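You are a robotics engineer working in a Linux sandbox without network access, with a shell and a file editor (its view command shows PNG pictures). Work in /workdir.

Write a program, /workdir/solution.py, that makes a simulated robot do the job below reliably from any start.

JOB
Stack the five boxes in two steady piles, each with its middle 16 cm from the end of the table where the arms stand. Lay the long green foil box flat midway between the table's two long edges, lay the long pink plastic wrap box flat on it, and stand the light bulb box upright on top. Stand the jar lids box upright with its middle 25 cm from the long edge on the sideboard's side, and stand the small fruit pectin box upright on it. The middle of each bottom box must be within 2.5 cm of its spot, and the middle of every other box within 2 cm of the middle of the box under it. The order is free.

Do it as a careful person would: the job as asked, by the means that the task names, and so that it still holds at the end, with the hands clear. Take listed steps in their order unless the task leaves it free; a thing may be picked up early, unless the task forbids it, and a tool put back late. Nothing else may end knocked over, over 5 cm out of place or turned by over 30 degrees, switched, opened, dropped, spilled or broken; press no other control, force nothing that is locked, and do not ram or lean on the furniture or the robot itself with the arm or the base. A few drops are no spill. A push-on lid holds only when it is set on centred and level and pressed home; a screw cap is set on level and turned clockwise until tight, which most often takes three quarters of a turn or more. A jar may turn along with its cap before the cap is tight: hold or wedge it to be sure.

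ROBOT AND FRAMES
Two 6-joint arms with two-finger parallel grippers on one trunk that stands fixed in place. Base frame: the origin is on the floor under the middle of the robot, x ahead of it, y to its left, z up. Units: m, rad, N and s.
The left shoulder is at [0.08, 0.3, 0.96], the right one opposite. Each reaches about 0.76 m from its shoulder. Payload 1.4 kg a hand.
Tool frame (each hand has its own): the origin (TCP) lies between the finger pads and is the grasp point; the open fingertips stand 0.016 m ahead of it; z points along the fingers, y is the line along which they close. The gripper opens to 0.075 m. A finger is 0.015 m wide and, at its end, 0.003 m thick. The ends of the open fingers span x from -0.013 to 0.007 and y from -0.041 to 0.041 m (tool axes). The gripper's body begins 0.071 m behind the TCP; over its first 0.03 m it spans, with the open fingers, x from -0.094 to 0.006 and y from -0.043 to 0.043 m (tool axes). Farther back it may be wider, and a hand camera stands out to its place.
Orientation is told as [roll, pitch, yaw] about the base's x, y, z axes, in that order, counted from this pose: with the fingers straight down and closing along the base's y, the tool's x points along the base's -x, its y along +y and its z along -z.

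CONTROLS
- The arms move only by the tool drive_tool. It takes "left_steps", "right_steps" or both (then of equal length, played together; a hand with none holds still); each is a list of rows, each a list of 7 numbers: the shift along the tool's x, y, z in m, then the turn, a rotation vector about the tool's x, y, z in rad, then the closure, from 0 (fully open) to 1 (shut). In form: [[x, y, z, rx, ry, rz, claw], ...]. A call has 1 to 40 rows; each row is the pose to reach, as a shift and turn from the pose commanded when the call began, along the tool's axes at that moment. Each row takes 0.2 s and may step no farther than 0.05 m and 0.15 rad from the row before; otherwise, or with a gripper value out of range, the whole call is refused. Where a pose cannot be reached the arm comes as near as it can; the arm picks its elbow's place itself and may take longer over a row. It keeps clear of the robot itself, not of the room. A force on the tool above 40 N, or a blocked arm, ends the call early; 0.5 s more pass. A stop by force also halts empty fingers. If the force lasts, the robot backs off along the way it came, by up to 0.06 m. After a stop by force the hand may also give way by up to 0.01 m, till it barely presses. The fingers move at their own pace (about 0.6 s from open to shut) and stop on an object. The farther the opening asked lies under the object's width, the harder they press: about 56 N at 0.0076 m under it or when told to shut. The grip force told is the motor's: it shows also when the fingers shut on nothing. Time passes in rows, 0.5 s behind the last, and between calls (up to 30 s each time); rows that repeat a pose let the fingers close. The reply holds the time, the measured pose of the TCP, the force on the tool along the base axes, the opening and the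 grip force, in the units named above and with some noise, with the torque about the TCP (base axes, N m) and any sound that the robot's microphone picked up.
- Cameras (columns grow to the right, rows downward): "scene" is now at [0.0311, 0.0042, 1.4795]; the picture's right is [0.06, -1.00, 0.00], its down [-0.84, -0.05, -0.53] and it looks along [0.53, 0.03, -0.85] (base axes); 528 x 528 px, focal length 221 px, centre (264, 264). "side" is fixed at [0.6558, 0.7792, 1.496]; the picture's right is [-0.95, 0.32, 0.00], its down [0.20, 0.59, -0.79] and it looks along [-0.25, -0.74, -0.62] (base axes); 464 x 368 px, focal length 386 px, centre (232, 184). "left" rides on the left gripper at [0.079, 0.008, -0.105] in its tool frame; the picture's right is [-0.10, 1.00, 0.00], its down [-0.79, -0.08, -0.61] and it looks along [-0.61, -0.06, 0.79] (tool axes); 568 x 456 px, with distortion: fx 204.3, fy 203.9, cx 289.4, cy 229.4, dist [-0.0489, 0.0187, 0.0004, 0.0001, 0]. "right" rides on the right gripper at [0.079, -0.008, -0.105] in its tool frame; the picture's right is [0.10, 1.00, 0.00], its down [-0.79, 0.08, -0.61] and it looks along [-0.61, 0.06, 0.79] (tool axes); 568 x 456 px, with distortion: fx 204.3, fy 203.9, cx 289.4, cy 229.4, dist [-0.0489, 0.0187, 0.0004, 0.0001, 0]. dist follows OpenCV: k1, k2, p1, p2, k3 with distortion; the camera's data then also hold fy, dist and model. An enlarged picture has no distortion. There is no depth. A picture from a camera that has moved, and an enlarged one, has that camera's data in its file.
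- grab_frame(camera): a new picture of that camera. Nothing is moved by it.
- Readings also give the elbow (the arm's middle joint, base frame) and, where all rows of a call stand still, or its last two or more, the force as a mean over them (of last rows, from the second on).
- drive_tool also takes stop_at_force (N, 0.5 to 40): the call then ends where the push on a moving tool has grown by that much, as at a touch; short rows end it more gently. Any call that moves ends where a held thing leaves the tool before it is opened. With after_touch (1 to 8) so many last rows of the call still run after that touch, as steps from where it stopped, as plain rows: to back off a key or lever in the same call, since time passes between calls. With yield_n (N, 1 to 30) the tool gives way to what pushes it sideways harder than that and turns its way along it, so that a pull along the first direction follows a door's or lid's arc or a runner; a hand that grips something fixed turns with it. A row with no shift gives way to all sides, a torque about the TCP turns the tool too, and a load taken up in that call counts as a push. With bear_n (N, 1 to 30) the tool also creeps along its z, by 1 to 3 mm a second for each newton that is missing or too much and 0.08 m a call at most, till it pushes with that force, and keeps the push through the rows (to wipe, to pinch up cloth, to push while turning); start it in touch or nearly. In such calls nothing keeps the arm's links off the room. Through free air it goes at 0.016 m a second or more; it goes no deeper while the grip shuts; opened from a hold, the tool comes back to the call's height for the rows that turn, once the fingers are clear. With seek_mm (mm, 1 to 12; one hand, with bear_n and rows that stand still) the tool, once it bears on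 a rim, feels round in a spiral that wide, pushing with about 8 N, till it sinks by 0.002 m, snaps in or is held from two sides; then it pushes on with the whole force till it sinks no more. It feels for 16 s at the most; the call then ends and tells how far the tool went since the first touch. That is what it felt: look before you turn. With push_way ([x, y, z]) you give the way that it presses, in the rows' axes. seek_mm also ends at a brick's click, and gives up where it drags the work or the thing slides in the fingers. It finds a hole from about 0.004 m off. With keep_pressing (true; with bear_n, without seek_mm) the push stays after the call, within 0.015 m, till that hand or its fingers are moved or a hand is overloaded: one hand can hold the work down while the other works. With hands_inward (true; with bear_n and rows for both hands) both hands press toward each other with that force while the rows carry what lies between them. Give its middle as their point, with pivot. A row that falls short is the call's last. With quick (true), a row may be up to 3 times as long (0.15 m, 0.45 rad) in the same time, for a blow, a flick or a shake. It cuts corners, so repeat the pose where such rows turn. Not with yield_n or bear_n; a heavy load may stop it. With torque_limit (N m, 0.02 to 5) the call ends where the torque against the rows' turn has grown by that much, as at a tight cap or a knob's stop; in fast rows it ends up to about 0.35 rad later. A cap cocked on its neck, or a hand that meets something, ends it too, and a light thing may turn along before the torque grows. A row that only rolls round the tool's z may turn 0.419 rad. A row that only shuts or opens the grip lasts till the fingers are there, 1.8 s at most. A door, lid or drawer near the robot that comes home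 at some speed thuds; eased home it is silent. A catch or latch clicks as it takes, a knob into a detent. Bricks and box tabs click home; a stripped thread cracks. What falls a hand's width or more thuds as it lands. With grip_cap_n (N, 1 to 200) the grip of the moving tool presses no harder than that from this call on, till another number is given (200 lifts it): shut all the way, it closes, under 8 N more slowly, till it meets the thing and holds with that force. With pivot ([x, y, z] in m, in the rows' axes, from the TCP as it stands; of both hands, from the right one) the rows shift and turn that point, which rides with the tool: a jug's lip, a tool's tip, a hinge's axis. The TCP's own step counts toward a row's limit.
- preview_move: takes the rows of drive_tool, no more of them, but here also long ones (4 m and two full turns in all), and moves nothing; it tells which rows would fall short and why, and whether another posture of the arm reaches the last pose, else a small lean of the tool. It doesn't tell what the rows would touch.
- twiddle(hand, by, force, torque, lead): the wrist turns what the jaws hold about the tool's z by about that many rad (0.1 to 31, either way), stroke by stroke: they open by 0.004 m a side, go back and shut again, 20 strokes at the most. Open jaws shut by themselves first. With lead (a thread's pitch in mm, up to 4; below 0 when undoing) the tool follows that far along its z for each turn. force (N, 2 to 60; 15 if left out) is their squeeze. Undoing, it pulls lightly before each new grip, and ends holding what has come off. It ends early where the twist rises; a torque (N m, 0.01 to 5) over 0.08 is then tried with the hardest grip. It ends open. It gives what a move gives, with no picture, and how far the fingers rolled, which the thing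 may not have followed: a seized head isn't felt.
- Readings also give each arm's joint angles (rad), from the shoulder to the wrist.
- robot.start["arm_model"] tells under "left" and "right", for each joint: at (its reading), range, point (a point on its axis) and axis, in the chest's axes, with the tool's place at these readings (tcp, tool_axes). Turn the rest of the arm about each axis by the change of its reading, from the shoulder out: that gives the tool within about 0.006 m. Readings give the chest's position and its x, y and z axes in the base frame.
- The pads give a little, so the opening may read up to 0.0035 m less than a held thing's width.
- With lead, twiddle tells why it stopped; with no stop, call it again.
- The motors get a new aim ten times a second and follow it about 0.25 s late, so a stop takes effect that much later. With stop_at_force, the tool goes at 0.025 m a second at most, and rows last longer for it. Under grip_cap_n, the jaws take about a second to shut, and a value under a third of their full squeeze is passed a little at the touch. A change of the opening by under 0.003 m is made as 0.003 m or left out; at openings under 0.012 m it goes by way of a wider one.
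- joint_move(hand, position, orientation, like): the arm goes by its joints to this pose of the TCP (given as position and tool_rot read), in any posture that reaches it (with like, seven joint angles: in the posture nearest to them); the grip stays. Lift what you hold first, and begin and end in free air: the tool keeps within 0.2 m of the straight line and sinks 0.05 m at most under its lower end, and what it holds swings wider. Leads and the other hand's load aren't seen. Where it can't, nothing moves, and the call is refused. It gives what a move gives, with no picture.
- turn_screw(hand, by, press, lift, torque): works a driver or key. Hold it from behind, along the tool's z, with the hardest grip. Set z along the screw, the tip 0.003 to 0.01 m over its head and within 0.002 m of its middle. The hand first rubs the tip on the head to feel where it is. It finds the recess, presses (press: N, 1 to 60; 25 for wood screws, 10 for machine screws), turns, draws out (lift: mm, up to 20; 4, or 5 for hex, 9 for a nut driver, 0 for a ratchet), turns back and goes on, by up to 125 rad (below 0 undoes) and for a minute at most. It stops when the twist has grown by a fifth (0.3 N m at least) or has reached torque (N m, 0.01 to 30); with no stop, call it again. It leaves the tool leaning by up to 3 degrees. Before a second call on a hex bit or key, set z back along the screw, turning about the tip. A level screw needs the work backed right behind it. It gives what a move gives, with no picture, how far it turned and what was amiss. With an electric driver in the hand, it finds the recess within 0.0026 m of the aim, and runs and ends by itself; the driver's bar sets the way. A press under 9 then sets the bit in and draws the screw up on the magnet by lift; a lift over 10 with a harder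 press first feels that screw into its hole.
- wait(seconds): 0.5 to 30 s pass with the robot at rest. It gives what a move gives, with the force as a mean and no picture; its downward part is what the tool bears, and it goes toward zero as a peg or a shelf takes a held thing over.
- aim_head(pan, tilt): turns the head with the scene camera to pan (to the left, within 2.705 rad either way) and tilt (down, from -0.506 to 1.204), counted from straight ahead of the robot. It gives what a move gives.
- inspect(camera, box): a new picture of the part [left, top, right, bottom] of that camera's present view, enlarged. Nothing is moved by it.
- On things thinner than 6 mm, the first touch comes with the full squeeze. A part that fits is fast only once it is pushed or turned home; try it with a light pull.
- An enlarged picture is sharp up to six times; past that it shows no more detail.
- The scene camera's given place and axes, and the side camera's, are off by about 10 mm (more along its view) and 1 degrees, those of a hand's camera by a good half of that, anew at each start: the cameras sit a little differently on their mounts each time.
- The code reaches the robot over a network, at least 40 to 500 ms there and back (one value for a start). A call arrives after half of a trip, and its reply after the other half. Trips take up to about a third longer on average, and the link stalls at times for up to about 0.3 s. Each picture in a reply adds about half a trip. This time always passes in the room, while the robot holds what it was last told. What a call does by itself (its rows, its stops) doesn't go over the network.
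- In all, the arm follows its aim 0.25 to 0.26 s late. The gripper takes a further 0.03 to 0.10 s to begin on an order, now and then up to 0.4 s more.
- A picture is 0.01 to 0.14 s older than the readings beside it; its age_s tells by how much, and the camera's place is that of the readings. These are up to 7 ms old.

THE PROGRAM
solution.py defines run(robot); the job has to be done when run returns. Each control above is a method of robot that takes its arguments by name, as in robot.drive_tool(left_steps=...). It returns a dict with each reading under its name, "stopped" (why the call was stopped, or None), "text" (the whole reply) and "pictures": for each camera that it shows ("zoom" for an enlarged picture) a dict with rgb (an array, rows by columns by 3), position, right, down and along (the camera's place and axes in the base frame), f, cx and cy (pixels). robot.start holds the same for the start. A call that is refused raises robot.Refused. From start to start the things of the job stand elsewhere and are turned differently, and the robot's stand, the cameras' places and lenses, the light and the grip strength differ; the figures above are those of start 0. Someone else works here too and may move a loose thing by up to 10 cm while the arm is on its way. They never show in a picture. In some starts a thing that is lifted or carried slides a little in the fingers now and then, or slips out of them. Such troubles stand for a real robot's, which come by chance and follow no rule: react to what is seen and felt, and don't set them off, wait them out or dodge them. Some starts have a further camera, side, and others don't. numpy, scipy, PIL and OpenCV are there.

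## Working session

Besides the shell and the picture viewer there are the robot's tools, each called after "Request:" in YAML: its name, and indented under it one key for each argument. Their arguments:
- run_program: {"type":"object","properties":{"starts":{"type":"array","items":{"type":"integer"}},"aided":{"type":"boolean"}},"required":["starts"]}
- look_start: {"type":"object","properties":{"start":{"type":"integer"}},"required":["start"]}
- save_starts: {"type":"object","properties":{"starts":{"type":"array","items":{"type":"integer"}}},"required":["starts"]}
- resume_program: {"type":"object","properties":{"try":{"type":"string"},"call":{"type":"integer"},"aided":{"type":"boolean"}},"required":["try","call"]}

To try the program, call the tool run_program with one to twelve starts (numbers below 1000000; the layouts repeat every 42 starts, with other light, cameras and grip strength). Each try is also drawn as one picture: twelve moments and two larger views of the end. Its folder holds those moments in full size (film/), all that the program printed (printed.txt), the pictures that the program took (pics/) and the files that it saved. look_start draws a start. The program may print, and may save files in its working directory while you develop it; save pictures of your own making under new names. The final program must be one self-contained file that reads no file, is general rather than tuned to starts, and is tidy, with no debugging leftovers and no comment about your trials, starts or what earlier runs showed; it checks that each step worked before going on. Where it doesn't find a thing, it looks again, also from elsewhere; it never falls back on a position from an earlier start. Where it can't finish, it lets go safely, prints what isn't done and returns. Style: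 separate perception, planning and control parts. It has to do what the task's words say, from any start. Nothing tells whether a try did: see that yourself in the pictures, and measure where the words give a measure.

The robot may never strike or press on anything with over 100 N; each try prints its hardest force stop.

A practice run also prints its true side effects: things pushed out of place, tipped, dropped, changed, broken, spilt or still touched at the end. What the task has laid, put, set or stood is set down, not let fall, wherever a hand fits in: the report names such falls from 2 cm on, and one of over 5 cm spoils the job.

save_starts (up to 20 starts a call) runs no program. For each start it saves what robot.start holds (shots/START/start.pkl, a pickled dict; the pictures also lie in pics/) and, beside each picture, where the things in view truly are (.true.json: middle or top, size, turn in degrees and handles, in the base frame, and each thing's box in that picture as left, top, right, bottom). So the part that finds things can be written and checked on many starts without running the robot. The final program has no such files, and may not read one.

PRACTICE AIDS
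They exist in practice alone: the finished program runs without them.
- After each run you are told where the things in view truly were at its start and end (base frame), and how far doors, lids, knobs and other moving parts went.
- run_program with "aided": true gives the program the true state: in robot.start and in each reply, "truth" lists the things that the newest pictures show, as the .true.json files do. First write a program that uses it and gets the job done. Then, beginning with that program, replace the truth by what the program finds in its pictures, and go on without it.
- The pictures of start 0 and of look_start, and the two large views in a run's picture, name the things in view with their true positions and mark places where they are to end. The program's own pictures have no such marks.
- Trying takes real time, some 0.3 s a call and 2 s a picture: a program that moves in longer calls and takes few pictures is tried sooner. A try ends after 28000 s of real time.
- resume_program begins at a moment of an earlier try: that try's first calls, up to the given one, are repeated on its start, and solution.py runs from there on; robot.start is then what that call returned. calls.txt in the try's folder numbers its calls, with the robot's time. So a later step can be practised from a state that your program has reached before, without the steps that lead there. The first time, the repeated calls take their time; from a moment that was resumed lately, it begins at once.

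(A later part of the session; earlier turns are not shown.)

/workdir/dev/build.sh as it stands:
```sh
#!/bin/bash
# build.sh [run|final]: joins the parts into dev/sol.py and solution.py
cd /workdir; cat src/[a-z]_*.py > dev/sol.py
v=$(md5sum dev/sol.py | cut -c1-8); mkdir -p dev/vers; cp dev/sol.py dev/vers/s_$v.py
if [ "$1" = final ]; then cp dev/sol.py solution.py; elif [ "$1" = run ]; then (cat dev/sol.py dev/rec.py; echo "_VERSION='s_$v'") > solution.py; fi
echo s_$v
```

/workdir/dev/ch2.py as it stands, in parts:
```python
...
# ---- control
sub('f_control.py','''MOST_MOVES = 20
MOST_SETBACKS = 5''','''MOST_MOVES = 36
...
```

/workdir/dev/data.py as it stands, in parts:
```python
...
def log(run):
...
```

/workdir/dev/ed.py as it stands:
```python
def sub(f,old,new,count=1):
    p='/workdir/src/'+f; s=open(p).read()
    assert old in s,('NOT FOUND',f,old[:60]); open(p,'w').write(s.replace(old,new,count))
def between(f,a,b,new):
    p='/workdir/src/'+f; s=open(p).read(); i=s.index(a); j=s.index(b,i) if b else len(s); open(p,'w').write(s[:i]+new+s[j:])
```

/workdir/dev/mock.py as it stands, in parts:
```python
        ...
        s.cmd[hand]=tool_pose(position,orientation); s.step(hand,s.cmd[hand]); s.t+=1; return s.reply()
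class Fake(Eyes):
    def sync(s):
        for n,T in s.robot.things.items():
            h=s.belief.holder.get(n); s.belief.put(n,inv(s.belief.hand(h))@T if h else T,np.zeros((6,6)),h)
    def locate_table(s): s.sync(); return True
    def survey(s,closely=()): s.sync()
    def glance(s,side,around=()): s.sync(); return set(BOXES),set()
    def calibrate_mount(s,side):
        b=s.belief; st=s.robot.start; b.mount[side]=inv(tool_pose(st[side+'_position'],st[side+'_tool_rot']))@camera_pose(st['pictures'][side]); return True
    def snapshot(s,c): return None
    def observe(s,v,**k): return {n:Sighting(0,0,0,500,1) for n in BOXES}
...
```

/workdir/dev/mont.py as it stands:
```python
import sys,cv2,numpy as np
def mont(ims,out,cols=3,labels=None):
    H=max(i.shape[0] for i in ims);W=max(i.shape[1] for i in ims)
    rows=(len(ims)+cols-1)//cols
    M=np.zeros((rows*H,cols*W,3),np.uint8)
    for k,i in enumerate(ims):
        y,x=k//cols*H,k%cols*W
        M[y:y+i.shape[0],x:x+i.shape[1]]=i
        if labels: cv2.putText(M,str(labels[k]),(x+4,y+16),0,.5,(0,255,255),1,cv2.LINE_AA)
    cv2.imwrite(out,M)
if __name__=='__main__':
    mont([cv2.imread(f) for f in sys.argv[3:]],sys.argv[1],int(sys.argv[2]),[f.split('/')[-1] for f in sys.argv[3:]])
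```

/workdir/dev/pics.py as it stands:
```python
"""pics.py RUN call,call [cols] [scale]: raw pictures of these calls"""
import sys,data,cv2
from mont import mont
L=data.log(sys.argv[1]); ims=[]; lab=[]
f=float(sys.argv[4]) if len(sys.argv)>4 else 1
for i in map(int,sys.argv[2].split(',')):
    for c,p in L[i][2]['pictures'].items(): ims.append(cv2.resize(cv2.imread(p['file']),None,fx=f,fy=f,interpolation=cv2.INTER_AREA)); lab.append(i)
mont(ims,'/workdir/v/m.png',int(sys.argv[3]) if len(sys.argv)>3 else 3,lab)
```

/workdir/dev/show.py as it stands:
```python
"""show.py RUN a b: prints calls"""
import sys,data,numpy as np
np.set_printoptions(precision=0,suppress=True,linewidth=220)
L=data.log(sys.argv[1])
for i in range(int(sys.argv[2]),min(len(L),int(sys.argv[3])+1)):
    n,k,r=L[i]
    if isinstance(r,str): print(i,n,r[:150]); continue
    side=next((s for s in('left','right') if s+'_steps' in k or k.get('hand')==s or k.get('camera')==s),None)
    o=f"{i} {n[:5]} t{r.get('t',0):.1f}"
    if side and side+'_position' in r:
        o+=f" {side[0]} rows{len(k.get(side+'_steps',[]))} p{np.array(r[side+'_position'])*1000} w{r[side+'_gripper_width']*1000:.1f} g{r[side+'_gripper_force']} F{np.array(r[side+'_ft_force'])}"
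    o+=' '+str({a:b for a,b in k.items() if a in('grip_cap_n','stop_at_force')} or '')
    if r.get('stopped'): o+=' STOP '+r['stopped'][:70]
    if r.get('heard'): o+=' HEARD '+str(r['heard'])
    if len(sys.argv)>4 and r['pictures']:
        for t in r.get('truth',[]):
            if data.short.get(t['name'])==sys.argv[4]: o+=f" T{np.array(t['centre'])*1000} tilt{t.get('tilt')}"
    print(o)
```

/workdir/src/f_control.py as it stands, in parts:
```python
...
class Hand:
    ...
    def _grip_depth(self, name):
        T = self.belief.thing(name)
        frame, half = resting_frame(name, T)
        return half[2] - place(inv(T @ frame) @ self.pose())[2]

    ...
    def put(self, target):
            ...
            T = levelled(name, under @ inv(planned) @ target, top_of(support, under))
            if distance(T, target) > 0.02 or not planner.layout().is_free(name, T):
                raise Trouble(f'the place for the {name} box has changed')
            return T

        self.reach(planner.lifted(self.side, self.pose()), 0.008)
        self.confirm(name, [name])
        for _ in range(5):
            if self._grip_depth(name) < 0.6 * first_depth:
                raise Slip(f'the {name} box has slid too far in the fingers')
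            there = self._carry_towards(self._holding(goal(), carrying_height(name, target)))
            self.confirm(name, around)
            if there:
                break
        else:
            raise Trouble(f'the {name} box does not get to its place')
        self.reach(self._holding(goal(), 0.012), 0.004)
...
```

```bash
cd /workdir/dev; export OMP_NUM_THREADS=1 OPENBLAS_NUM_THREADS=1; python3 show.py 013_start19 118 152 foil; python3 - <<'E'
import data,numpy as np
L=data.log('013_start19')
last=None
for i,(n,k,r) in enumerate(L):
    if isinstance(r,dict) and r['pictures']:
        for t in r.get('truth',[]):
            if t['name']=='woven placemat' and t['centre'][0]<1 and t['centre'][1]<.1:
                c=np.array(t['own_corners'])
                if last is None or np.abs(c-last).max()>.0015: print(i,n,(c*1000).round().tolist(),t['top_z'])
                last=c
E
python3 pics.py 013_start19 127,135,138,147,134,137 3
```

```text
118 joint t244.3 l rows0 p[ 199.  519. 1040.] w69.8 g0.0 F[-1. -3. -2.] 
119 inspe t0.0  T[434. -73. 786.] tilt1
120 inspe t0.0  T[434. -73. 786.] tilt1
121 drive t246.5 l rows1 p[ 200.  519. 1040.] w74.7 g0.0 F[-2. -2. -2.] 
122 drive t250.9 l rows18 p[473. 285. 982.] w74.7 g0.0 F[-11.  -0.  -4.] 
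123 drive t255.1 l rows18 p[405. -84. 901.] w74.7 g0.0 F[ 4. -4.  2.] 
124 grab_ t0.0  T[434. -73. 786.] tilt1
125 drive t258.5 l rows11 p[415. -83. 852.] w74.7 g0.1 F[ 0. -1.  2.] 
126 grab_ t0.0  T[434. -73. 786.] tilt1
127 inspe t0.0  T[434. -73. 786.] tilt1
128 drive t260.9 l rows4 p[418. -83. 850.] w74.7 g0.0 F[-5.  5. -1.] 
129 drive t264.1 l rows11 p[433. -83. 794.] w74.7 g0.0 F[-5.  6.  0.] {'stop_at_force': 18}
130 grab_ t0.0  T[434. -73. 786.] tilt1
131 drive t267.9 l rows3 p[433. -83. 795.] w49.6 g7.4 F[-2.  3.  0.] {'grip_cap_n': 7}
132 drive t269.0 l rows3 p[433. -83. 795.] w49.0 g30.8 F[-2.  2.  1.] {'grip_cap_n': 35}
133 drive t271.5 l rows9 p[434. -83. 815.] w49.0 g30.2 F[ 1. -2. -4.] 
134 grab_ t0.0  T[434. -73. 804.] tilt1
135 inspe t0.0  T[434. -73. 804.] tilt1
136 drive t276.0 l rows14 p[461.  91. 814.] w49.0 g30.1 F[ 8. -5. -4.] 
137 grab_ t0.0  T[459.  96. 808.] tilt1
138 inspe t0.0  T[459.  96. 808.] tilt1
139 drive t279.1 l rows6 p[461.  92. 805.] w49.0 g30.3 F[ 1. -0.  0.] 
140 drive t280.3 l rows3 p[461.  92. 804.] w49.0 g30.6 F[-1. -1. -0.] 
141 grab_ t0.0  T[459.  97. 798.] tilt0
142 drive t282.3 l rows3 p[461.  93. 802.] w49.0 g30.9 F[ 0. -1. -1.] 
143 drive t284.0 l rows5 p[462.  92. 792.] w49.0 g30.5 F[-4.  0.  2.] {'stop_at_force': 18}
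144 drive t285.0 l rows2 p[462.  93. 791.] w49.0 g30.8 F[-5.  0.  5.] 
145 drive t286.0 l rows2 p[462.  92. 791.] w49.0 g30.6 F[-4.  1.  7.] 
146 grab_ t0.0  T[460.  98. 786.] tilt1
147 inspe t0.0  T[460.  98. 786.] tilt1
148 drive t288.2 l rows2 p[462.  92. 792.] w49.0 g30.5 F[-2.  1.  2.] 
149 drive t289.2 l rows1 p[462.  93. 792.] w70.1 g0.0 F[-2.  1.  1.] 
150 grab_ t0.0  T[460.  99. 787.] tilt1
151 drive t293.0 l rows12 p[444.  97. 838.] w70.1 g0.1 F[ 0.  1. -2.] 
152 drive t296.9 l rows16 p[446. 326. 985.] w70.1 g0.0 F[ 2. -1. -0.] 
0 start [[983.0, -357.0, 763.0], [985.0, -56.0, 763.0], [564.0, -47.0, 764.0], [560.0, -349.0, 763.0]] 0.766
134 grab_frame [[982.0, -356.0, 763.0], [984.0, -56.0, 763.0], [564.0, -47.0, 783.0], [559.0, -348.0, 763.0]] 0.784
137 grab_frame [[872.0, -310.0, 763.0], [982.0, -30.0, 763.0], [590.0, 120.0, 783.0], [482.0, -148.0, 766.0]] 0.793
141 grab_frame [[871.0, -309.0, 763.0], [982.0, -30.0, 763.0], [590.0, 122.0, 775.0], [481.0, -145.0, 766.0]] 0.786
146 grab_frame [[871.0, -308.0, 763.0], [983.0, -29.0, 763.0], [597.0, 123.0, 766.0], [482.0, -140.0, 763.0]] 0.777
150 grab_frame [[869.0, -308.0, 763.0], [985.0, -31.0, 763.0], [606.0, 121.0, 762.0], [483.0, -134.0, 763.0]] 0.778
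213 grab_frame [[869.0, -308.0, 763.0], [985.0, -31.0, 763.0], [606.0, 121.0, 761.0], [484.0, -134.0, 761.0]] 0.778
```

View /workdir/v/m.png

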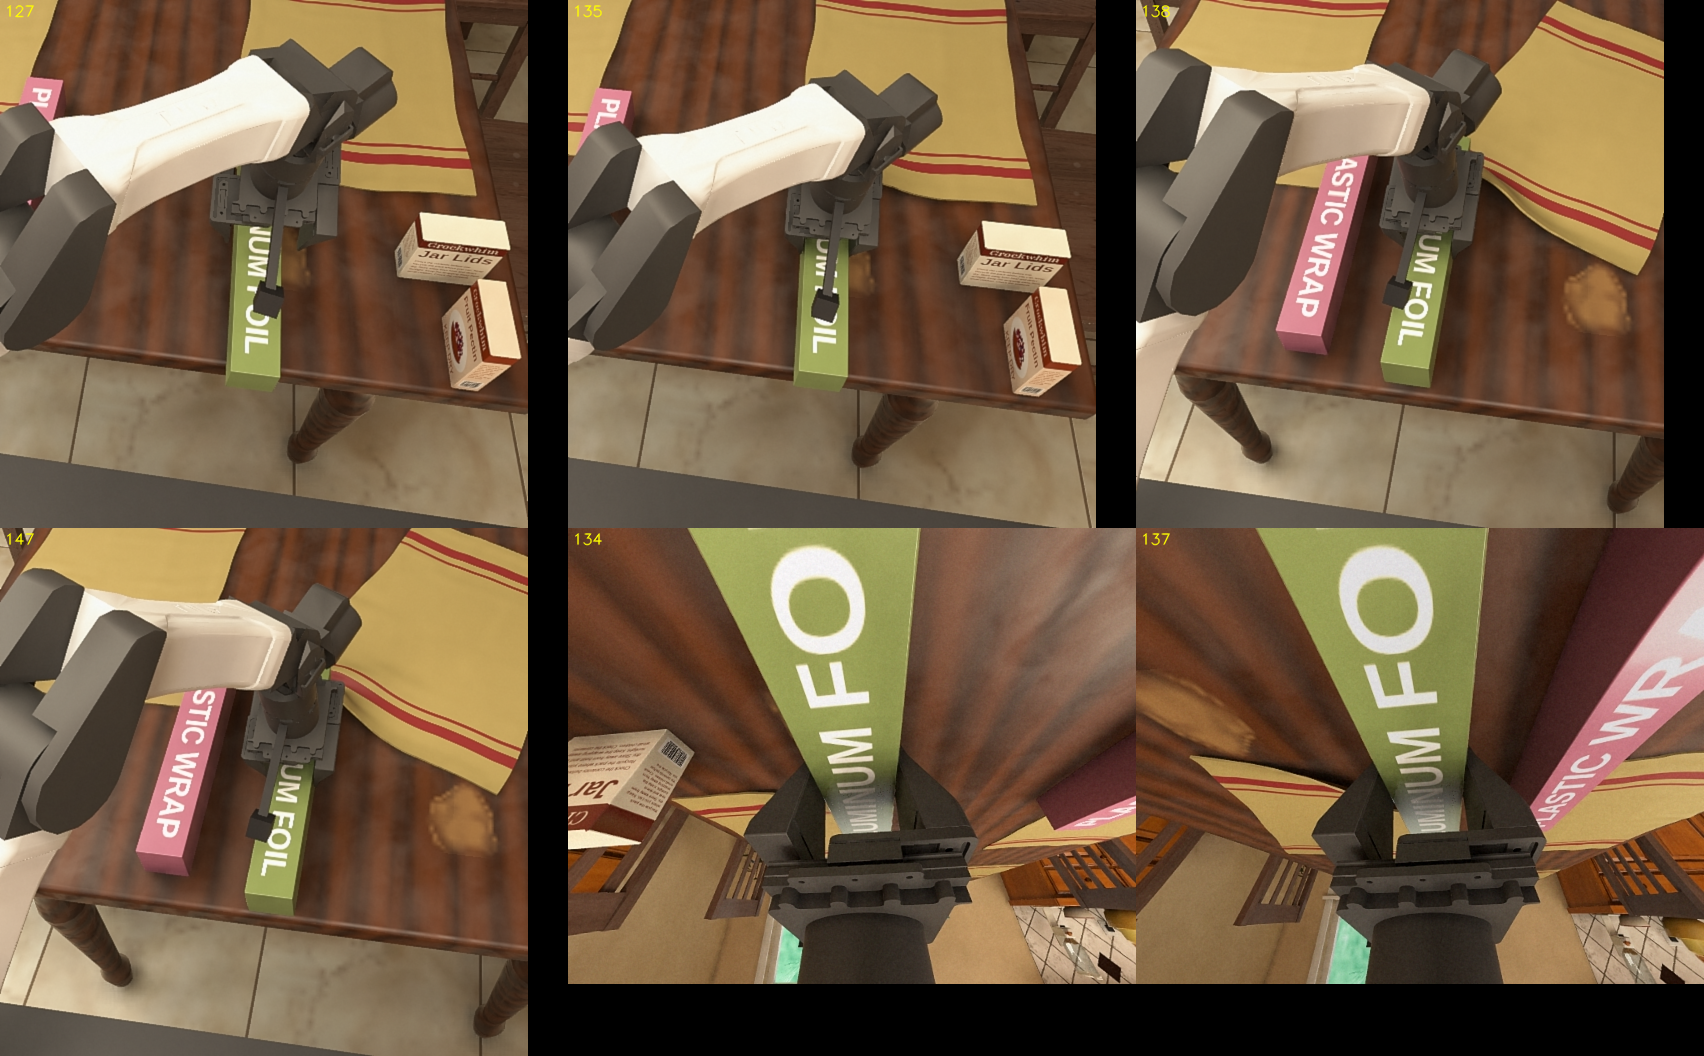

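```bash
cd /workdir/dev; export OMP_NUM_THREADS=1 OPENBLAS_NUM_THREADS=1; cat > e3.py <<'E'
from ed import *
sub('f_control.py',"if self._grip_depth(name) < 0.6 * first_depth:","if first_depth - self._grip_depth(name) > max(0.4 * first_depth, 0.008):")
E
python3 e3.py; ./build.sh run; sed -i 's/^class Fake(Eyes):/class Fake(Eyes):\n    def __init__(s,robot,belief): s.robot,s.belief=robot,belief/' mock.py; (timeout 570 python3 mock.py $(seq 0 20) > ../v/m1.txt 2>&1 & timeout 570 python3 mock.py $(seq 21 41) > ../v/m2.txt 2>&1; wait); cat ../v/m1.txt ../v/m2.txt | paste - - | cut -c1-200
```

```text
s_7c579ac6
0 Both piles stand.	    fR2 wL1 pR0 lR1 pR1 bL3 sim 331s calls 122 cpu 8s {} h [30, 90, 25, 130, 140]
1 Both piles stand.	    fL1 wL1 lR2 pR1 bL2 sim 280s calls 103 cpu 6s {} h [27, 89, 46, 129, 139]
2 Both piles stand.	    wL1 fL3 wL1 lR2 pR1 bL2 sim 319s calls 120 cpu 8s {} h [33, 90, 26, 129, 140]
3 Both piles stand.	    wL0 fR5 wL1 lR1 pR1 bL2 sim 332s calls 124 cpu 7s {'UNREACH': -0.5} h [30, 90, 26, 130, 140]
4 Both piles stand.	    wL2 fL3 wL1 lR2 pR2 bL2 sim 326s calls 122 cpu 7s {'UNREACH': -1.3} h [34, 90, 36, 130, 139]
5 Both piles stand.	    fR2 wL1 lR4 pR1 bL3 sim 280s calls 103 cpu 7s {'UNREACH': -2.6} h [30, 89, 25, 129, 139]
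6 Both piles stand.	    wL0 fL1 wL1 lR1 pR1 bL2 sim 317s calls 120 cpu 6s {} h [28, 89, 27, 129, 140]
7 Both piles stand.	    wL0 fL3 wL1 lR2 pR2 bL2 sim 331s calls 124 cpu 7s {} h [33, 90, 25, 129, 139]
8 Both piles stand.	    wL1 fR2 wL1 lR1 pR1 bL2 sim 325s calls 121 cpu 6s {} h [29, 89, 26, 129, 140]
9 Both piles stand.	    wL1 fL0 wL1 lR4 pR1 bL8 bL2 sim 359s calls 137 cpu 9s {'UNREACH': -3.0} h [27, 89, 49, 129, 140]
10 Both piles stand.	    wL0 fL1 wL1 lR1 pR1 bL2 sim 325s calls 123 cpu 8s {} h [29, 90, 26, 130, 140]
11 Both piles stand.	    fL1 wL1 lR2 pR1 bL2 sim 285s calls 105 cpu 8s {} h [31, 90, 135, 130, 140]
12 Both piles stand.	    fL0 wL1 lR1 pR1 bL2 sim 277s calls 103 cpu 7s {} h [28, 90, 25, 129, 140]
13 Both piles stand.	    wL2 fL0 wL1 lR1 pR1 bL2 sim 314s calls 120 cpu 8s {} h [27, 89, 25, 129, 139]
14 Both piles stand.	    fL2 wL1 lR1 pR1 bL2 sim 280s calls 105 cpu 6s {} h [29, 90, 26, 130, 140]
15 Both piles stand.	    wL0 fL0 wL1 lR1 pR1 bL2 sim 311s calls 118 cpu 8s {} h [26, 89, 40, 130, 140]
16 Both piles stand.	    wL0 fL1 wL1 lR1 pR1 bL2 sim 315s calls 119 cpu 9s {} h [28, 89, 26, 130, 140]
17 Both piles stand.	    wL1 fL2 wL1 lR1 pR1 bL3 bL2 sim 363s calls 138 cpu 8s {} h [29, 89, 27, 130, 140]
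18 Both piles stand.	    wL0 fL0 wL1 lR1 pR1 bL2 sim 315s calls 119 cpu 8s {} h [26, 90, 26, 130, 139]
19 Both piles stand.	    wL0 fL0 wL1 lR1 pR1 bL2 sim 316s calls 121 cpu 7s {} h [26, 89, 26, 129, 139]
20 Both piles stand.	    wL1 fL2 wL1 lR1 pR1 bL2 sim 321s calls 122 cpu 7s {} h [30, 89, 25, 130, 140]
21 Both piles stand.	    wL0 fR4 wL1 lR4 pR1 bL12 bL2 sim 370s calls 140 cpu 15s {'UNREACH': -4.5, 'left-bulbs': 1.4} h [32, 89, 134, 129, 139]
22 Both piles stand.	    wL1 fL1 wL1 lR2 pR1 bL7 bL2 sim 365s calls 138 cpu 8s {} h [28, 89, 135, 130, 140]
23 Both piles stand.	    fL1 wL1 lR0 pR1 bL2 sim 273s calls 102 cpu 5s {} h [27, 89, 25, 130, 140]
24 Both piles stand.	    wL0 fR3 wL1 lR3 pR1 bL11 bL2 sim 363s calls 138 cpu 10s {} h [32, 89, 26, 129, 140]
25 Both piles stand.	    fR2 wL4 lR1 pR1 bL3 sim 285s calls 104 cpu 7s {} h [30, 90, 26, 129, 139]
26 Both piles stand.	    wL1 fR2 wL1 lR1 pR1 bL10 bL2 sim 357s calls 135 cpu 11s {'UNREACH': -1.5} h [32, 89, 27, 129, 139]
27 Both piles stand.	    wL1 fL0 wL1 lR1 pR1 bL2 sim 319s calls 119 cpu 9s {'UNREACH': -2.6} h [27, 90, 26, 129, 140]
28 Both piles stand.	    fL0 wL1 lR1 pR1 bL2 sim 272s calls 101 cpu 7s {} h [27, 89, 25, 130, 139]
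29 Both piles stand.	    wL0 fR4 wL1 lR2 pR1 bL2 sim 320s calls 121 cpu 9s {'UNREACH': -2.4} h [33, 90, 26, 130, 139]
30 Both piles stand.	    wL1 fL0 wL1 pR0 lR4 pR1 bL7 bL2 sim 396s calls 154 cpu 11s {} h [27, 89, 50, 130, 140]
31 Both piles stand.	    wL0 fL0 wL1 lR1 pR1 bL2 sim 314s calls 120 cpu 9s {} h [27, 89, 25, 130, 140]
32 Both piles stand.	    wL0 fL0 wL1 lR1 pR1 bL3 sim 321s calls 123 cpu 9s {} h [26, 89, 26, 129, 139]
33 Both piles stand.	    wL0 fR0 wL1 lR0 pR1 bL2 sim 312s calls 120 cpu 8s {'UNREACH': -1.4} h [27, 90, 25, 129, 140]
34 Both piles stand.	    wL0 fR3 wL1 lR2 pR1 bL6 bL2 sim 357s calls 136 cpu 9s {'UNREACH': -1.2} h [34, 89, 26, 130, 140]
35 Both piles stand.	    fR1 wL1 lR0 pR1 bL2 sim 275s calls 102 cpu 7s {} h [29, 90, 25, 130, 139]
36 Both piles stand.	    fL0 wL1 lR1 pR1 bL2 sim 285s calls 106 cpu 7s {} h [27, 89, 26, 129, 140]
37 Both piles stand.	    fL1 wL1 lR1 pR1 bL2 sim 276s calls 102 cpu 7s {} h [28, 90, 26, 130, 139]
38 Both piles stand.	    fR3 wL2 lR1 pR1 bL2 sim 289s calls 105 cpu 7s {} h [32, 89, 26, 130, 140]
39 Both piles stand.	    wL0 fL3 wL1 lR1 pR1 bL2 sim 321s calls 121 cpu 8s {} h [31, 89, 25, 129, 139]
40 Both piles stand.	    fL1 wL1 lR2 pR1 bL3 sim 288s calls 106 cpu 6s {} h [27, 90, 26, 129, 139]
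41 Both piles stand.	    wL1 fL1 wL1 lR1 pR1 bL6 bL2 sim 363s calls 139 cpu 7s {} h [27, 89, 25, 129, 140]
```

Request:
run_program:
  starts: [61,64,45,59,27,28,31,32,35,36,37,39]
  aided: true

```text
start 61: the program ran to its end; ended at 403 s after 251 calls; force stops 0; side effects: placemat was pushed out of place; picture: runs/014_start61/film.png
truly, at the start (base frame, m): box of aluminum foil middle [0.434, -0.073, 0.786], turned 90.0 degrees; dining table top [1.15, 0.1, 0.76], turned 90.0 degrees; box of plastic wrap middle [0.511, 0.106, 0.785], turned 90.0 degrees; box of light bulbs middle [0.489, 0.488, 0.817], turned 90.0 degrees; box of jar lids middle [0.451, -0.286, 0.805], turned 90.0 degrees; box of fruit pectin middle [0.349, -0.3, 0.81], turned 180.0 degrees; woven placemat middle [0.768, -0.2, 0.762], its own corners [[0.983, -0.357, 0.763], [0.985, -0.056, 0.763], [0.564, -0.047, 0.764], [0.56, -0.349, 0.763]], 100% lying open; woven placemat middle [0.769, 0.4, 0.762], its own corners [[0.984, 0.242, 0.762], [0.987, 0.542, 0.762], [0.564, 0.551, 0.762], [0.561, 0.251, 0.764]], 100% lying open
truly, at the end (base frame, m): box of aluminum foil middle [0.462, 0.099, 0.786], turned 90.0 degrees; dining table top [1.15, 0.1, 0.76], turned 90.0 degrees; box of plastic wrap middle [0.463, 0.098, 0.836], turned 90.0 degrees; box of light bulbs middle [0.462, 0.097, 0.919], turned 0.0 degrees; box of jar lids middle [0.458, -0.131, 0.807], turned 0.0 degrees; box of fruit pectin middle [0.457, -0.127, 0.902], turned 180.0 degrees
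Both piles stand.
[dev] real 704s cpu 64s sim 403s calls 251 pics 115

start 64: the program ran to its end; ended at 532 s after 296 calls; force stops 0; side effects: none; picture: runs/014_start64/film.png
truly, at the start (base frame, m): box of aluminum foil middle [0.552, 0.019, 0.787], turned 92.0 degrees; dining table top [1.25, 0.15, 0.76], turned 90.0 degrees; box of plastic wrap middle [0.633, 0.164, 0.785], turned 90.0 degrees; box of light bulbs middle [0.604, 0.501, 0.817], turned 90.0 degrees; box of jar lids middle [0.463, -0.269, 0.805], turned 90.0 degrees; box of fruit pectin middle [0.494, -0.182, 0.81], turned 180.0 degrees
truly, at the end (base frame, m): box of aluminum foil middle [0.559, 0.148, 0.785], turned 90.0 degrees; box of plastic wrap middle [0.559, 0.147, 0.835], turned 90.0 degrees; box of light bulbs middle [0.561, 0.147, 0.917], turned 0.0 degrees; box of jar lids middle [0.56, -0.083, 0.805], turned 0.0 degrees; box of fruit pectin middle [0.563, -0.082, 0.9], turned -180.0 degrees
Planning anew: the left hand has no way to where it should go.
Both piles stand.
[dev] real 764s cpu 77s sim 531s calls 296 pics 135

start 45: the program ran to its end; ended at 442 s after 247 calls; force stops 0; side effects: none; picture: runs/014_start45/film.png
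truly, at the start (base frame, m): box of aluminum foil middle [0.615, -0.102, 0.788], turned 88.0 degrees; box of plastic wrap middle [0.516, 0.111, 0.785], turned 90.0 degrees; box of light bulbs middle [0.452, 0.333, 0.817], turned 90.0 degrees; box of jar lids middle [0.526, -0.264, 0.805], turned 90.0 degrees; box of fruit pectin middle [0.393, -0.14, 0.81], turned 180.0 degrees
truly, at the end (base frame, m): box of aluminum foil middle [0.511, 0.101, 0.785], turned 90.0 degrees; box of plastic wrap middle [0.512, 0.101, 0.835], turned 90.0 degrees; box of light bulbs middle [0.512, 0.1, 0.917], turned 0.0 degrees; box of jar lids middle [0.51, -0.131, 0.805], turned 0.0 degrees; box of fruit pectin middle [0.509, -0.131, 0.9], turned -180.0 degrees
Both piles stand.
[dev] real 674s cpu 65s sim 441s calls 247 pics 113

start 59: the program ran to its end; ended at 574 s after 282 calls; force stops 0; side effects: none; picture: runs/014_start59/film.png
truly, at the start (base frame, m): box of aluminum foil middle [0.524, -0.078, 0.787], turned 90.0 degrees; box of plastic wrap middle [0.591, 0.094, 0.785], turned 90.0 degrees; box of light bulbs middle [0.557, 0.365, 0.817], turned 90.0 degrees; box of jar lids middle [0.53, -0.32, 0.805], turned 90.0 degrees; box of fruit pectin middle [0.446, -0.231, 0.81], turned 180.0 degrees
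truly, at the end (base frame, m): box of aluminum foil middle [0.559, 0.101, 0.785], turned 90.0 degrees; box of plastic wrap middle [0.559, 0.102, 0.835], turned 90.0 degrees; box of light bulbs middle [0.559, 0.101, 0.917], turned 1.0 degrees; box of jar lids middle [0.559, -0.131, 0.805], turned -180.0 degrees; box of fruit pectin middle [0.558, -0.132, 0.9], turned -180.0 degrees
Planning anew: the wrap box slipped out of the fingers.
Both piles stand.
[dev] real 790s cpu 67s sim 573s calls 282 pics 122

start 27: the program ran to its end; ended at 588 s after 320 calls; force stops 0; side effects: none; picture: runs/014_start27/film.png
truly, at the start (base frame, m): box of aluminum foil middle [0.485, -0.054, 0.785], turned 90.0 degrees; box of plastic wrap middle [0.566, 0.045, 0.785], turned 90.0 degrees; box of light bulbs middle [0.514, 0.334, 0.817], turned 90.0 degrees; box of jar lids middle [0.573, -0.336, 0.805], turned 90.0 degrees; box of fruit pectin middle [0.396, -0.307, 0.81], turned 180.0 degrees
truly, at the end (base frame, m): box of aluminum foil middle [0.51, 0.049, 0.785], turned 90.0 degrees; box of plastic wrap middle [0.513, 0.048, 0.835], turned 89.0 degrees; box of light bulbs middle [0.512, 0.049, 0.917], turned 0.0 degrees; box of jar lids middle [0.509, -0.179, 0.805], turned -180.0 degrees; box of fruit pectin middle [0.509, -0.18, 0.9], turned -179.0 degrees
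Planning anew: the lids box has slid too far in the fingers.
Planning anew: the pectin box has slid too far in the fingers.
Planning anew: the bulbs box has been moved.
Both piles stand.
[dev] real 846s cpu 78s sim 586s calls 320 pics 145

start 28: the program ran to its end; ended at 365 s after 219 calls; force stops 0; side effects: none; picture: runs/014_start28/film.png
truly, at the start (base frame, m): box of aluminum foil middle [0.475, 0.011, 0.785], turned 90.0 degrees; box of plastic wrap middle [0.46, 0.184, 0.785], turned 90.0 degrees; box of light bulbs middle [0.389, 0.325, 0.817], turned 90.0 degrees; box of jar lids middle [0.504, -0.282, 0.805], turned 90.0 degrees; box of fruit pectin middle [0.371, -0.234, 0.81], turned 180.0 degrees; woven placemat middle [0.769, -0.2, 0.762], its own corners [[0.984, -0.358, 0.763], [0.987, -0.057, 0.763], [0.564, -0.049, 0.762], [0.561, -0.349, 0.763]], 100% lying open
truly, at the end (base frame, m): box of aluminum foil middle [0.474, 0.101, 0.785], turned 90.0 degrees; box of plastic wrap middle [0.474, 0.101, 0.835], turned 90.0 degrees; box of light bulbs middle [0.473, 0.102, 0.917], turned 0.0 degrees; box of jar lids middle [0.46, -0.129, 0.805], turned 0.0 degrees; box of fruit pectin middle [0.458, -0.13, 0.9], turned -179.0 degrees
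Both piles stand.
[dev] real 566s cpu 58s sim 365s calls 219 pics 103

start 31: the program ran to its end; ended at 463 s after 256 calls; force stops 0; side effects: none; picture: runs/014_start31/film.png
truly, at the start (base frame, m): box of aluminum foil middle [0.474, -0.033, 0.787], turned 89.0 degrees; box of plastic wrap middle [0.522, 0.139, 0.785], turned 90.0 degrees; box of light bulbs middle [0.433, 0.403, 0.817], turned 90.0 degrees; box of jar lids middle [0.566, -0.258, 0.805], turned 90.0 degrees; box of fruit pectin middle [0.438, -0.169, 0.81], turned 180.0 degrees
truly, at the end (base frame, m): box of aluminum foil middle [0.509, 0.149, 0.785], turned 90.0 degrees; box of plastic wrap middle [0.51, 0.148, 0.835], turned 90.0 degrees; box of light bulbs middle [0.51, 0.147, 0.917], turned 0.0 degrees; box of jar lids middle [0.511, -0.079, 0.805], turned 0.0 degrees; box of fruit pectin middle [0.524, -0.072, 0.9], turned -178.0 degrees
Both piles stand.
[dev] real 693s cpu 63s sim 462s calls 256 pics 114

start 32: the program ran to its end; ended at 398 s after 250 calls; force stops 0; side effects: none; picture: runs/014_start32/film.png
truly, at the start (base frame, m): box of aluminum foil middle [0.526, 0.073, 0.785], turned 90.0 degrees; box of plastic wrap middle [0.56, 0.2, 0.785], turned 90.0 degrees; box of light bulbs middle [0.553, 0.472, 0.817], turned 90.0 degrees; box of jar lids middle [0.418, -0.259, 0.805], turned 90.0 degrees; box of fruit pectin middle [0.388, -0.049, 0.81], turned -180.0 degrees
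truly, at the end (base frame, m): box of aluminum foil middle [0.511, 0.15, 0.785], turned 90.0 degrees; box of plastic wrap middle [0.511, 0.149, 0.835], turned 89.0 degrees; box of light bulbs middle [0.514, 0.147, 0.917], turned 0.0 degrees; box of jar lids middle [0.511, -0.079, 0.805], turned -180.0 degrees; box of fruit pectin middle [0.517, -0.08, 0.9], turned 180.0 degrees
Both piles stand.
[dev] real 633s cpu 59s sim 398s calls 250 pics 113

start 35: the program ran to its end; ended at 362 s after 214 calls; force stops 0; side effects: none; picture: runs/014_start35/film.png
truly, at the start (base frame, m): box of aluminum foil middle [0.585, -0.034, 0.785], turned 90.0 degrees; box of plastic wrap middle [0.533, 0.161, 0.785], turned 90.0 degrees; box of light bulbs middle [0.509, 0.416, 0.817], turned 90.0 degrees; box of jar lids middle [0.376, -0.228, 0.805], turned 90.0 degrees; box of fruit pectin middle [0.33, -0.353, 0.81], turned 180.0 degrees; woven placemat middle [0.769, -0.25, 0.762], its own corners [[0.984, -0.408, 0.763], [0.987, -0.107, 0.763], [0.564, -0.099, 0.762], [0.561, -0.399, 0.763]], 100% lying open; woven placemat middle [0.769, 0.35, 0.762], its own corners [[0.984, 0.192, 0.762], [0.987, 0.492, 0.762], [0.564, 0.501, 0.762], [0.561, 0.201, 0.764]], 100% lying open
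truly, at the end (base frame, m): box of aluminum foil middle [0.46, 0.053, 0.785], turned 90.0 degrees; box of plastic wrap middle [0.462, 0.053, 0.835], turned 90.0 degrees; box of light bulbs middle [0.462, 0.054, 0.917], turned -1.0 degrees; box of jar lids middle [0.456, -0.181, 0.805], turned 0.0 degrees; box of fruit pectin middle [0.454, -0.18, 0.9], turned 179.0 degrees
Both piles stand.
[dev] real 605s cpu 58s sim 362s calls 214 pics 100

start 36: the program ran to its end; ended at 500 s after 304 calls; force stops 0; side effects: none; picture: runs/014_start36/film.png
truly, at the start (base frame, m): box of aluminum foil middle [0.477, 0.034, 0.785], turned 90.0 degrees; box of plastic wrap middle [0.578, 0.242, 0.785], turned 90.0 degrees; box of light bulbs middle [0.495, 0.512, 0.817], turned 90.0 degrees; box of jar lids middle [0.432, -0.264, 0.805], turned 90.0 degrees; box of fruit pectin middle [0.396, -0.089, 0.81], turned 180.0 degrees
truly, at the end (base frame, m): box of aluminum foil middle [0.51, 0.15, 0.785], turned 90.0 degrees; box of plastic wrap middle [0.511, 0.149, 0.835], turned 90.0 degrees; box of light bulbs middle [0.509, 0.148, 0.917], turned 0.0 degrees; box of jar lids middle [0.509, -0.079, 0.805], turned -180.0 degrees; box of fruit pectin middle [0.514, -0.075, 0.9], turned -178.0 degrees
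Planning anew: the foil box is not where it was.
Planning anew: the wrap box has been moved.
Planning anew: the wrap box slipped out of the fingers.
Both piles stand.
[dev] real 756s cpu 85s sim 500s calls 304 pics 134

start 37: the program ran to its end; ended at 391 s after 219 calls; force stops 0; side effects: none; picture: runs/014_start37/film.png
truly, at the start (base frame, m): box of aluminum foil middle [0.476, -0.076, 0.786], turned 91.0 degrees; box of plastic wrap middle [0.556, 0.138, 0.785], turned 90.0 degrees; box of light bulbs middle [0.444, 0.299, 0.817], turned 90.0 degrees; box of jar lids middle [0.42, -0.262, 0.805], turned 90.0 degrees; box of fruit pectin middle [0.395, -0.178, 0.81], turned 180.0 degrees; woven placemat middle [0.819, -0.25, 0.762], its own corners [[1.034, -0.408, 0.763], [1.037, -0.108, 0.763], [0.614, -0.099, 0.761], [0.611, -0.399, 0.763]], 100% lying open; woven placemat middle [0.819, 0.35, 0.762], its own corners [[1.034, 0.192, 0.762], [1.037, 0.492, 0.762], [0.614, 0.501, 0.762], [0.611, 0.201, 0.764]], 100% lying open
truly, at the end (base frame, m): box of aluminum foil middle [0.51, 0.05, 0.785], turned 90.0 degrees; box of plastic wrap middle [0.509, 0.052, 0.835], turned 90.0 degrees; box of light bulbs middle [0.509, 0.053, 0.917], turned -180.0 degrees; box of jar lids middle [0.512, -0.18, 0.805], turned -180.0 degrees; box of fruit pectin middle [0.513, -0.179, 0.9], turned -180.0 degrees
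Both piles stand.
[dev] real 603s cpu 59s sim 390s calls 219 pics 103

start 39: the program ran to its end; ended at 399 s after 243 calls; force stops 0; side effects: none; picture: runs/014_start39/film.png
truly, at the start (base frame, m): box of aluminum foil middle [0.579, -0.044, 0.788], turned 87.0 degrees; box of plastic wrap middle [0.555, 0.159, 0.785], turned 90.0 degrees; box of light bulbs middle [0.443, 0.384, 0.817], turned 90.0 degrees; box of jar lids middle [0.449, -0.268, 0.805], turned 90.0 degrees; box of fruit pectin middle [0.332, -0.15, 0.81], turned -180.0 degrees; woven placemat middle [0.768, -0.198, 0.762], its own corners [[0.984, -0.352, 0.763], [0.981, -0.052, 0.763], [0.564, -0.048, 0.761], [0.561, -0.348, 0.763]], 100% lying open; woven placemat middle [0.769, 0.4, 0.762], its own corners [[0.984, 0.242, 0.762], [0.987, 0.542, 0.762], [0.564, 0.551, 0.762], [0.561, 0.251, 0.764]], 100% lying open
truly, at the end (base frame, m): box of aluminum foil middle [0.459, 0.099, 0.785], turned 90.0 degrees; box of plastic wrap middle [0.459, 0.099, 0.835], turned 90.0 degrees; box of light bulbs middle [0.458, 0.1, 0.917], turned 0.0 degrees; box of jar lids middle [0.459, -0.13, 0.805], turned 0.0 degrees; box of fruit pectin middle [0.458, -0.132, 0.9], turned -180.0 degrees
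Both piles stand.
[dev] real 632s cpu 64s sim 399s calls 243 pics 113
```

```bash
cd /workdir/dev; export OMP_NUM_THREADS=1 OPENBLAS_NUM_THREADS=1; (python3 replay.py 014_start28 30 > ../v/f1.txt 2>&1 & python3 replay.py 014_start31 30 > ../v/f2.txt 2>&1; wait); awk '/== /{c++} c==1' ../v/f1.txt | cut -c1-200; echo; awk '/== /{p=($3=="pectin")} p' ../v/f2.txt | cut -c1-200
```

```text
== 38 foil left tilt 10 off 0 open 75 cost 0.2 from [479.  21. 785.] to [462. 110. 785.]
42 l f542/100 p94/100 l394/100 w477/100
45 l f571/100 l218/100 w407/82
45 s f232/100 p347/100 l190/100 w125/91
47 feel miss [-0. -1.  2.] 0.3deg F [-0. -0.  2.]
48 l f433/100 l86/100 w286/51[ 2. 10.  0.]t0/0
53 l l122/100 w412/100 f*361/94[-8.  9. -2.]t1/0
53 s p359/100 l198/100 w109/100 f*231/28[-8.  9. -2.]t1/0
56 l w399/96 f*362/89[-9.  9. -2.]t0/1
56 s b79/25[1. 9. 1.]t1/0 w297/93 f*263/11[-9.  9. -2.]t0/1
59 l w335/95 f*371/91[-12.   9.  -2.]t0/1
60 feel miss [1. 0. 6.] 0.2deg F [ 0. -1.  2.] gap 2.4
64 l w330/93 f*359/100[-12.  10.  -2.]t0/0
64 s b72/21[1. 9. 1.]t1/0 w321/98 f*252/11[-12.  10.  -2.]t0/0
67 l w321/98 f447/81
72 s t1215/85 p217/100 l231/96 b332/99 w260/93 f159/100
73 s b434/98 w723/92 f825/96

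== 181 pectin right tilt 25 off 0 open 58 cost 1.1 from [ 452. -158.  808.] to [524. -67. 898.]
184 r p306/100 f210/92 w359/89 l257/56
187 r p367/100 f193/99 w321/87 l249/69
187 s p324/100 l609/89
188 feel miss [0. 0. 0.] 0.3deg F [-4. -2.  0.]
189 r p489/71 f151/95 w213/100 l250/36[14. 12. -2.]t1/0
194 r f160/95 w278/99 l424/78 p*352/89[14. 10. -1.]t1/0
194 s l591/84 p*166/100[14. 10. -1.]t1/0
197 r f257/91 w417/95 l362/94 p*345/89[14. 12. -1.]t1/1
197 s f265/51[12. 11. -1.]t0/0 w383/96 l401/82 p*59/86[14. 12. -1.]t1/1
199 r f259/91 w386/90 l221/100 p*286/91[ 12.  10. -11.]t12/1
203 feel miss [ 1. -1.  3.] 0.3deg F [0. 0. 1.] gap -0.6
208 r f236/91 w370/90 l363/100 p*226/60[ 15.  11. -13.]t2/9
208 s f274/78 w381/96 l288/88 p*78/93[ 14.  11. -12.]t2/9
211 r f232/100 w376/87 l378/100 p274/91
216 s t1207/89 b340/90 f142/78 w272/92 l141/97 p207/88
217 s b173/100 f446/65 w874/98
218 s l595/100 p876/96
```

```bash
cd /workdir/dev; export OMP_NUM_THREADS=1 OPENBLAS_NUM_THREADS=1; python3 replay.py 014_start31 190 209 -i 194,197,199,208 >/dev/null; cp ../v/m.png ../v/m2.png;  python3 show.py 014_start31 186 212 pectin
```

```text
186 grab_ t0.0  T[ 438. -169.  810.] tilt0
187 inspe t0.0  T[ 438. -169.  810.] tilt0
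188 drive t347.5 r rows14 p[ 441. -165.  823.] w59.2 g0.1 F[-4. -2.  0.] {'stop_at_force': 18}
189 grab_ t0.0  T[ 438. -169.  810.] tilt0
190 drive t351.8 r rows3 p[ 444. -164.  824.] w27.5 g7.4 F[-1. -0.  0.] {'grip_cap_n': 7}
191 drive t353.1 r rows3 p[ 444. -164.  824.] w27.4 g15.8 F[-2. -1.  1.] {'grip_cap_n': 18}
192 drive t355.5 r rows8 p[ 445. -164.  849.] w27.4 g15.7 F[ 1.  0. -3.] 
193 grab_ t0.0  T[ 439. -166.  835.] tilt0
194 inspe t0.0  T[ 439. -166.  835.] tilt0
195 drive t361.0 r rows16 p[516. -75. 959.] w27.4 g15.6 F[-7. -4. -3.] 
196 grab_ t0.0  T[513. -79. 944.] tilt1
197 inspe t0.0  T[513. -79. 944.] tilt1
198 drive t364.5 r rows7 p[513. -74. 927.] w27.4 g16.4 F[4. 2. 0.] 
199 grab_ t0.0  T[509. -78. 912.] tilt1
200 drive t368.8 r rows9 p[511. -74. 935.] w27.4 g15.4 F[ 4.  2. -0.] 
201 drive t370.3 r rows4 p[513. -76. 936.] w27.4 g16.0 F[ 3.  3. -1.] 
202 drive t371.8 r rows4 p[513. -72. 941.] w27.4 g15.5 F[ 0. -1. -2.] 
203 drive t374.1 r rows7 p[514. -76. 926.] w27.4 g15.8 F[0. 0. 1.] {'stop_at_force': 18}
204 drive t375.2 r rows2 p[514. -75. 923.] w27.4 g15.6 F[2. 1. 3.] 
205 drive t376.4 r rows2 p[516. -75. 922.] w27.4 g15.3 F[-2. -1.  4.] 
206 drive t377.5 r rows2 p[518. -74. 920.] w27.4 g15.9 F[1. 0. 5.] 
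207 grab_ t0.0  T[515. -76. 905.] tilt9
208 inspe t0.0  T[515. -76. 905.] tilt9
209 drive t379.9 r rows2 p[517. -74. 921.] w27.4 g16.0 F[2. 2. 0.] 
210 drive t381.0 r rows1 p[517. -74. 921.] w58.3 g0.1 F[-2. -2.  0.] 
211 grab_ t0.0  T[524. -72. 900.] tilt0
212 drive t385.8 r rows16 p[464. -75. 988.] w58.3 g0.1 F[ 2.  1. -2.] 
```

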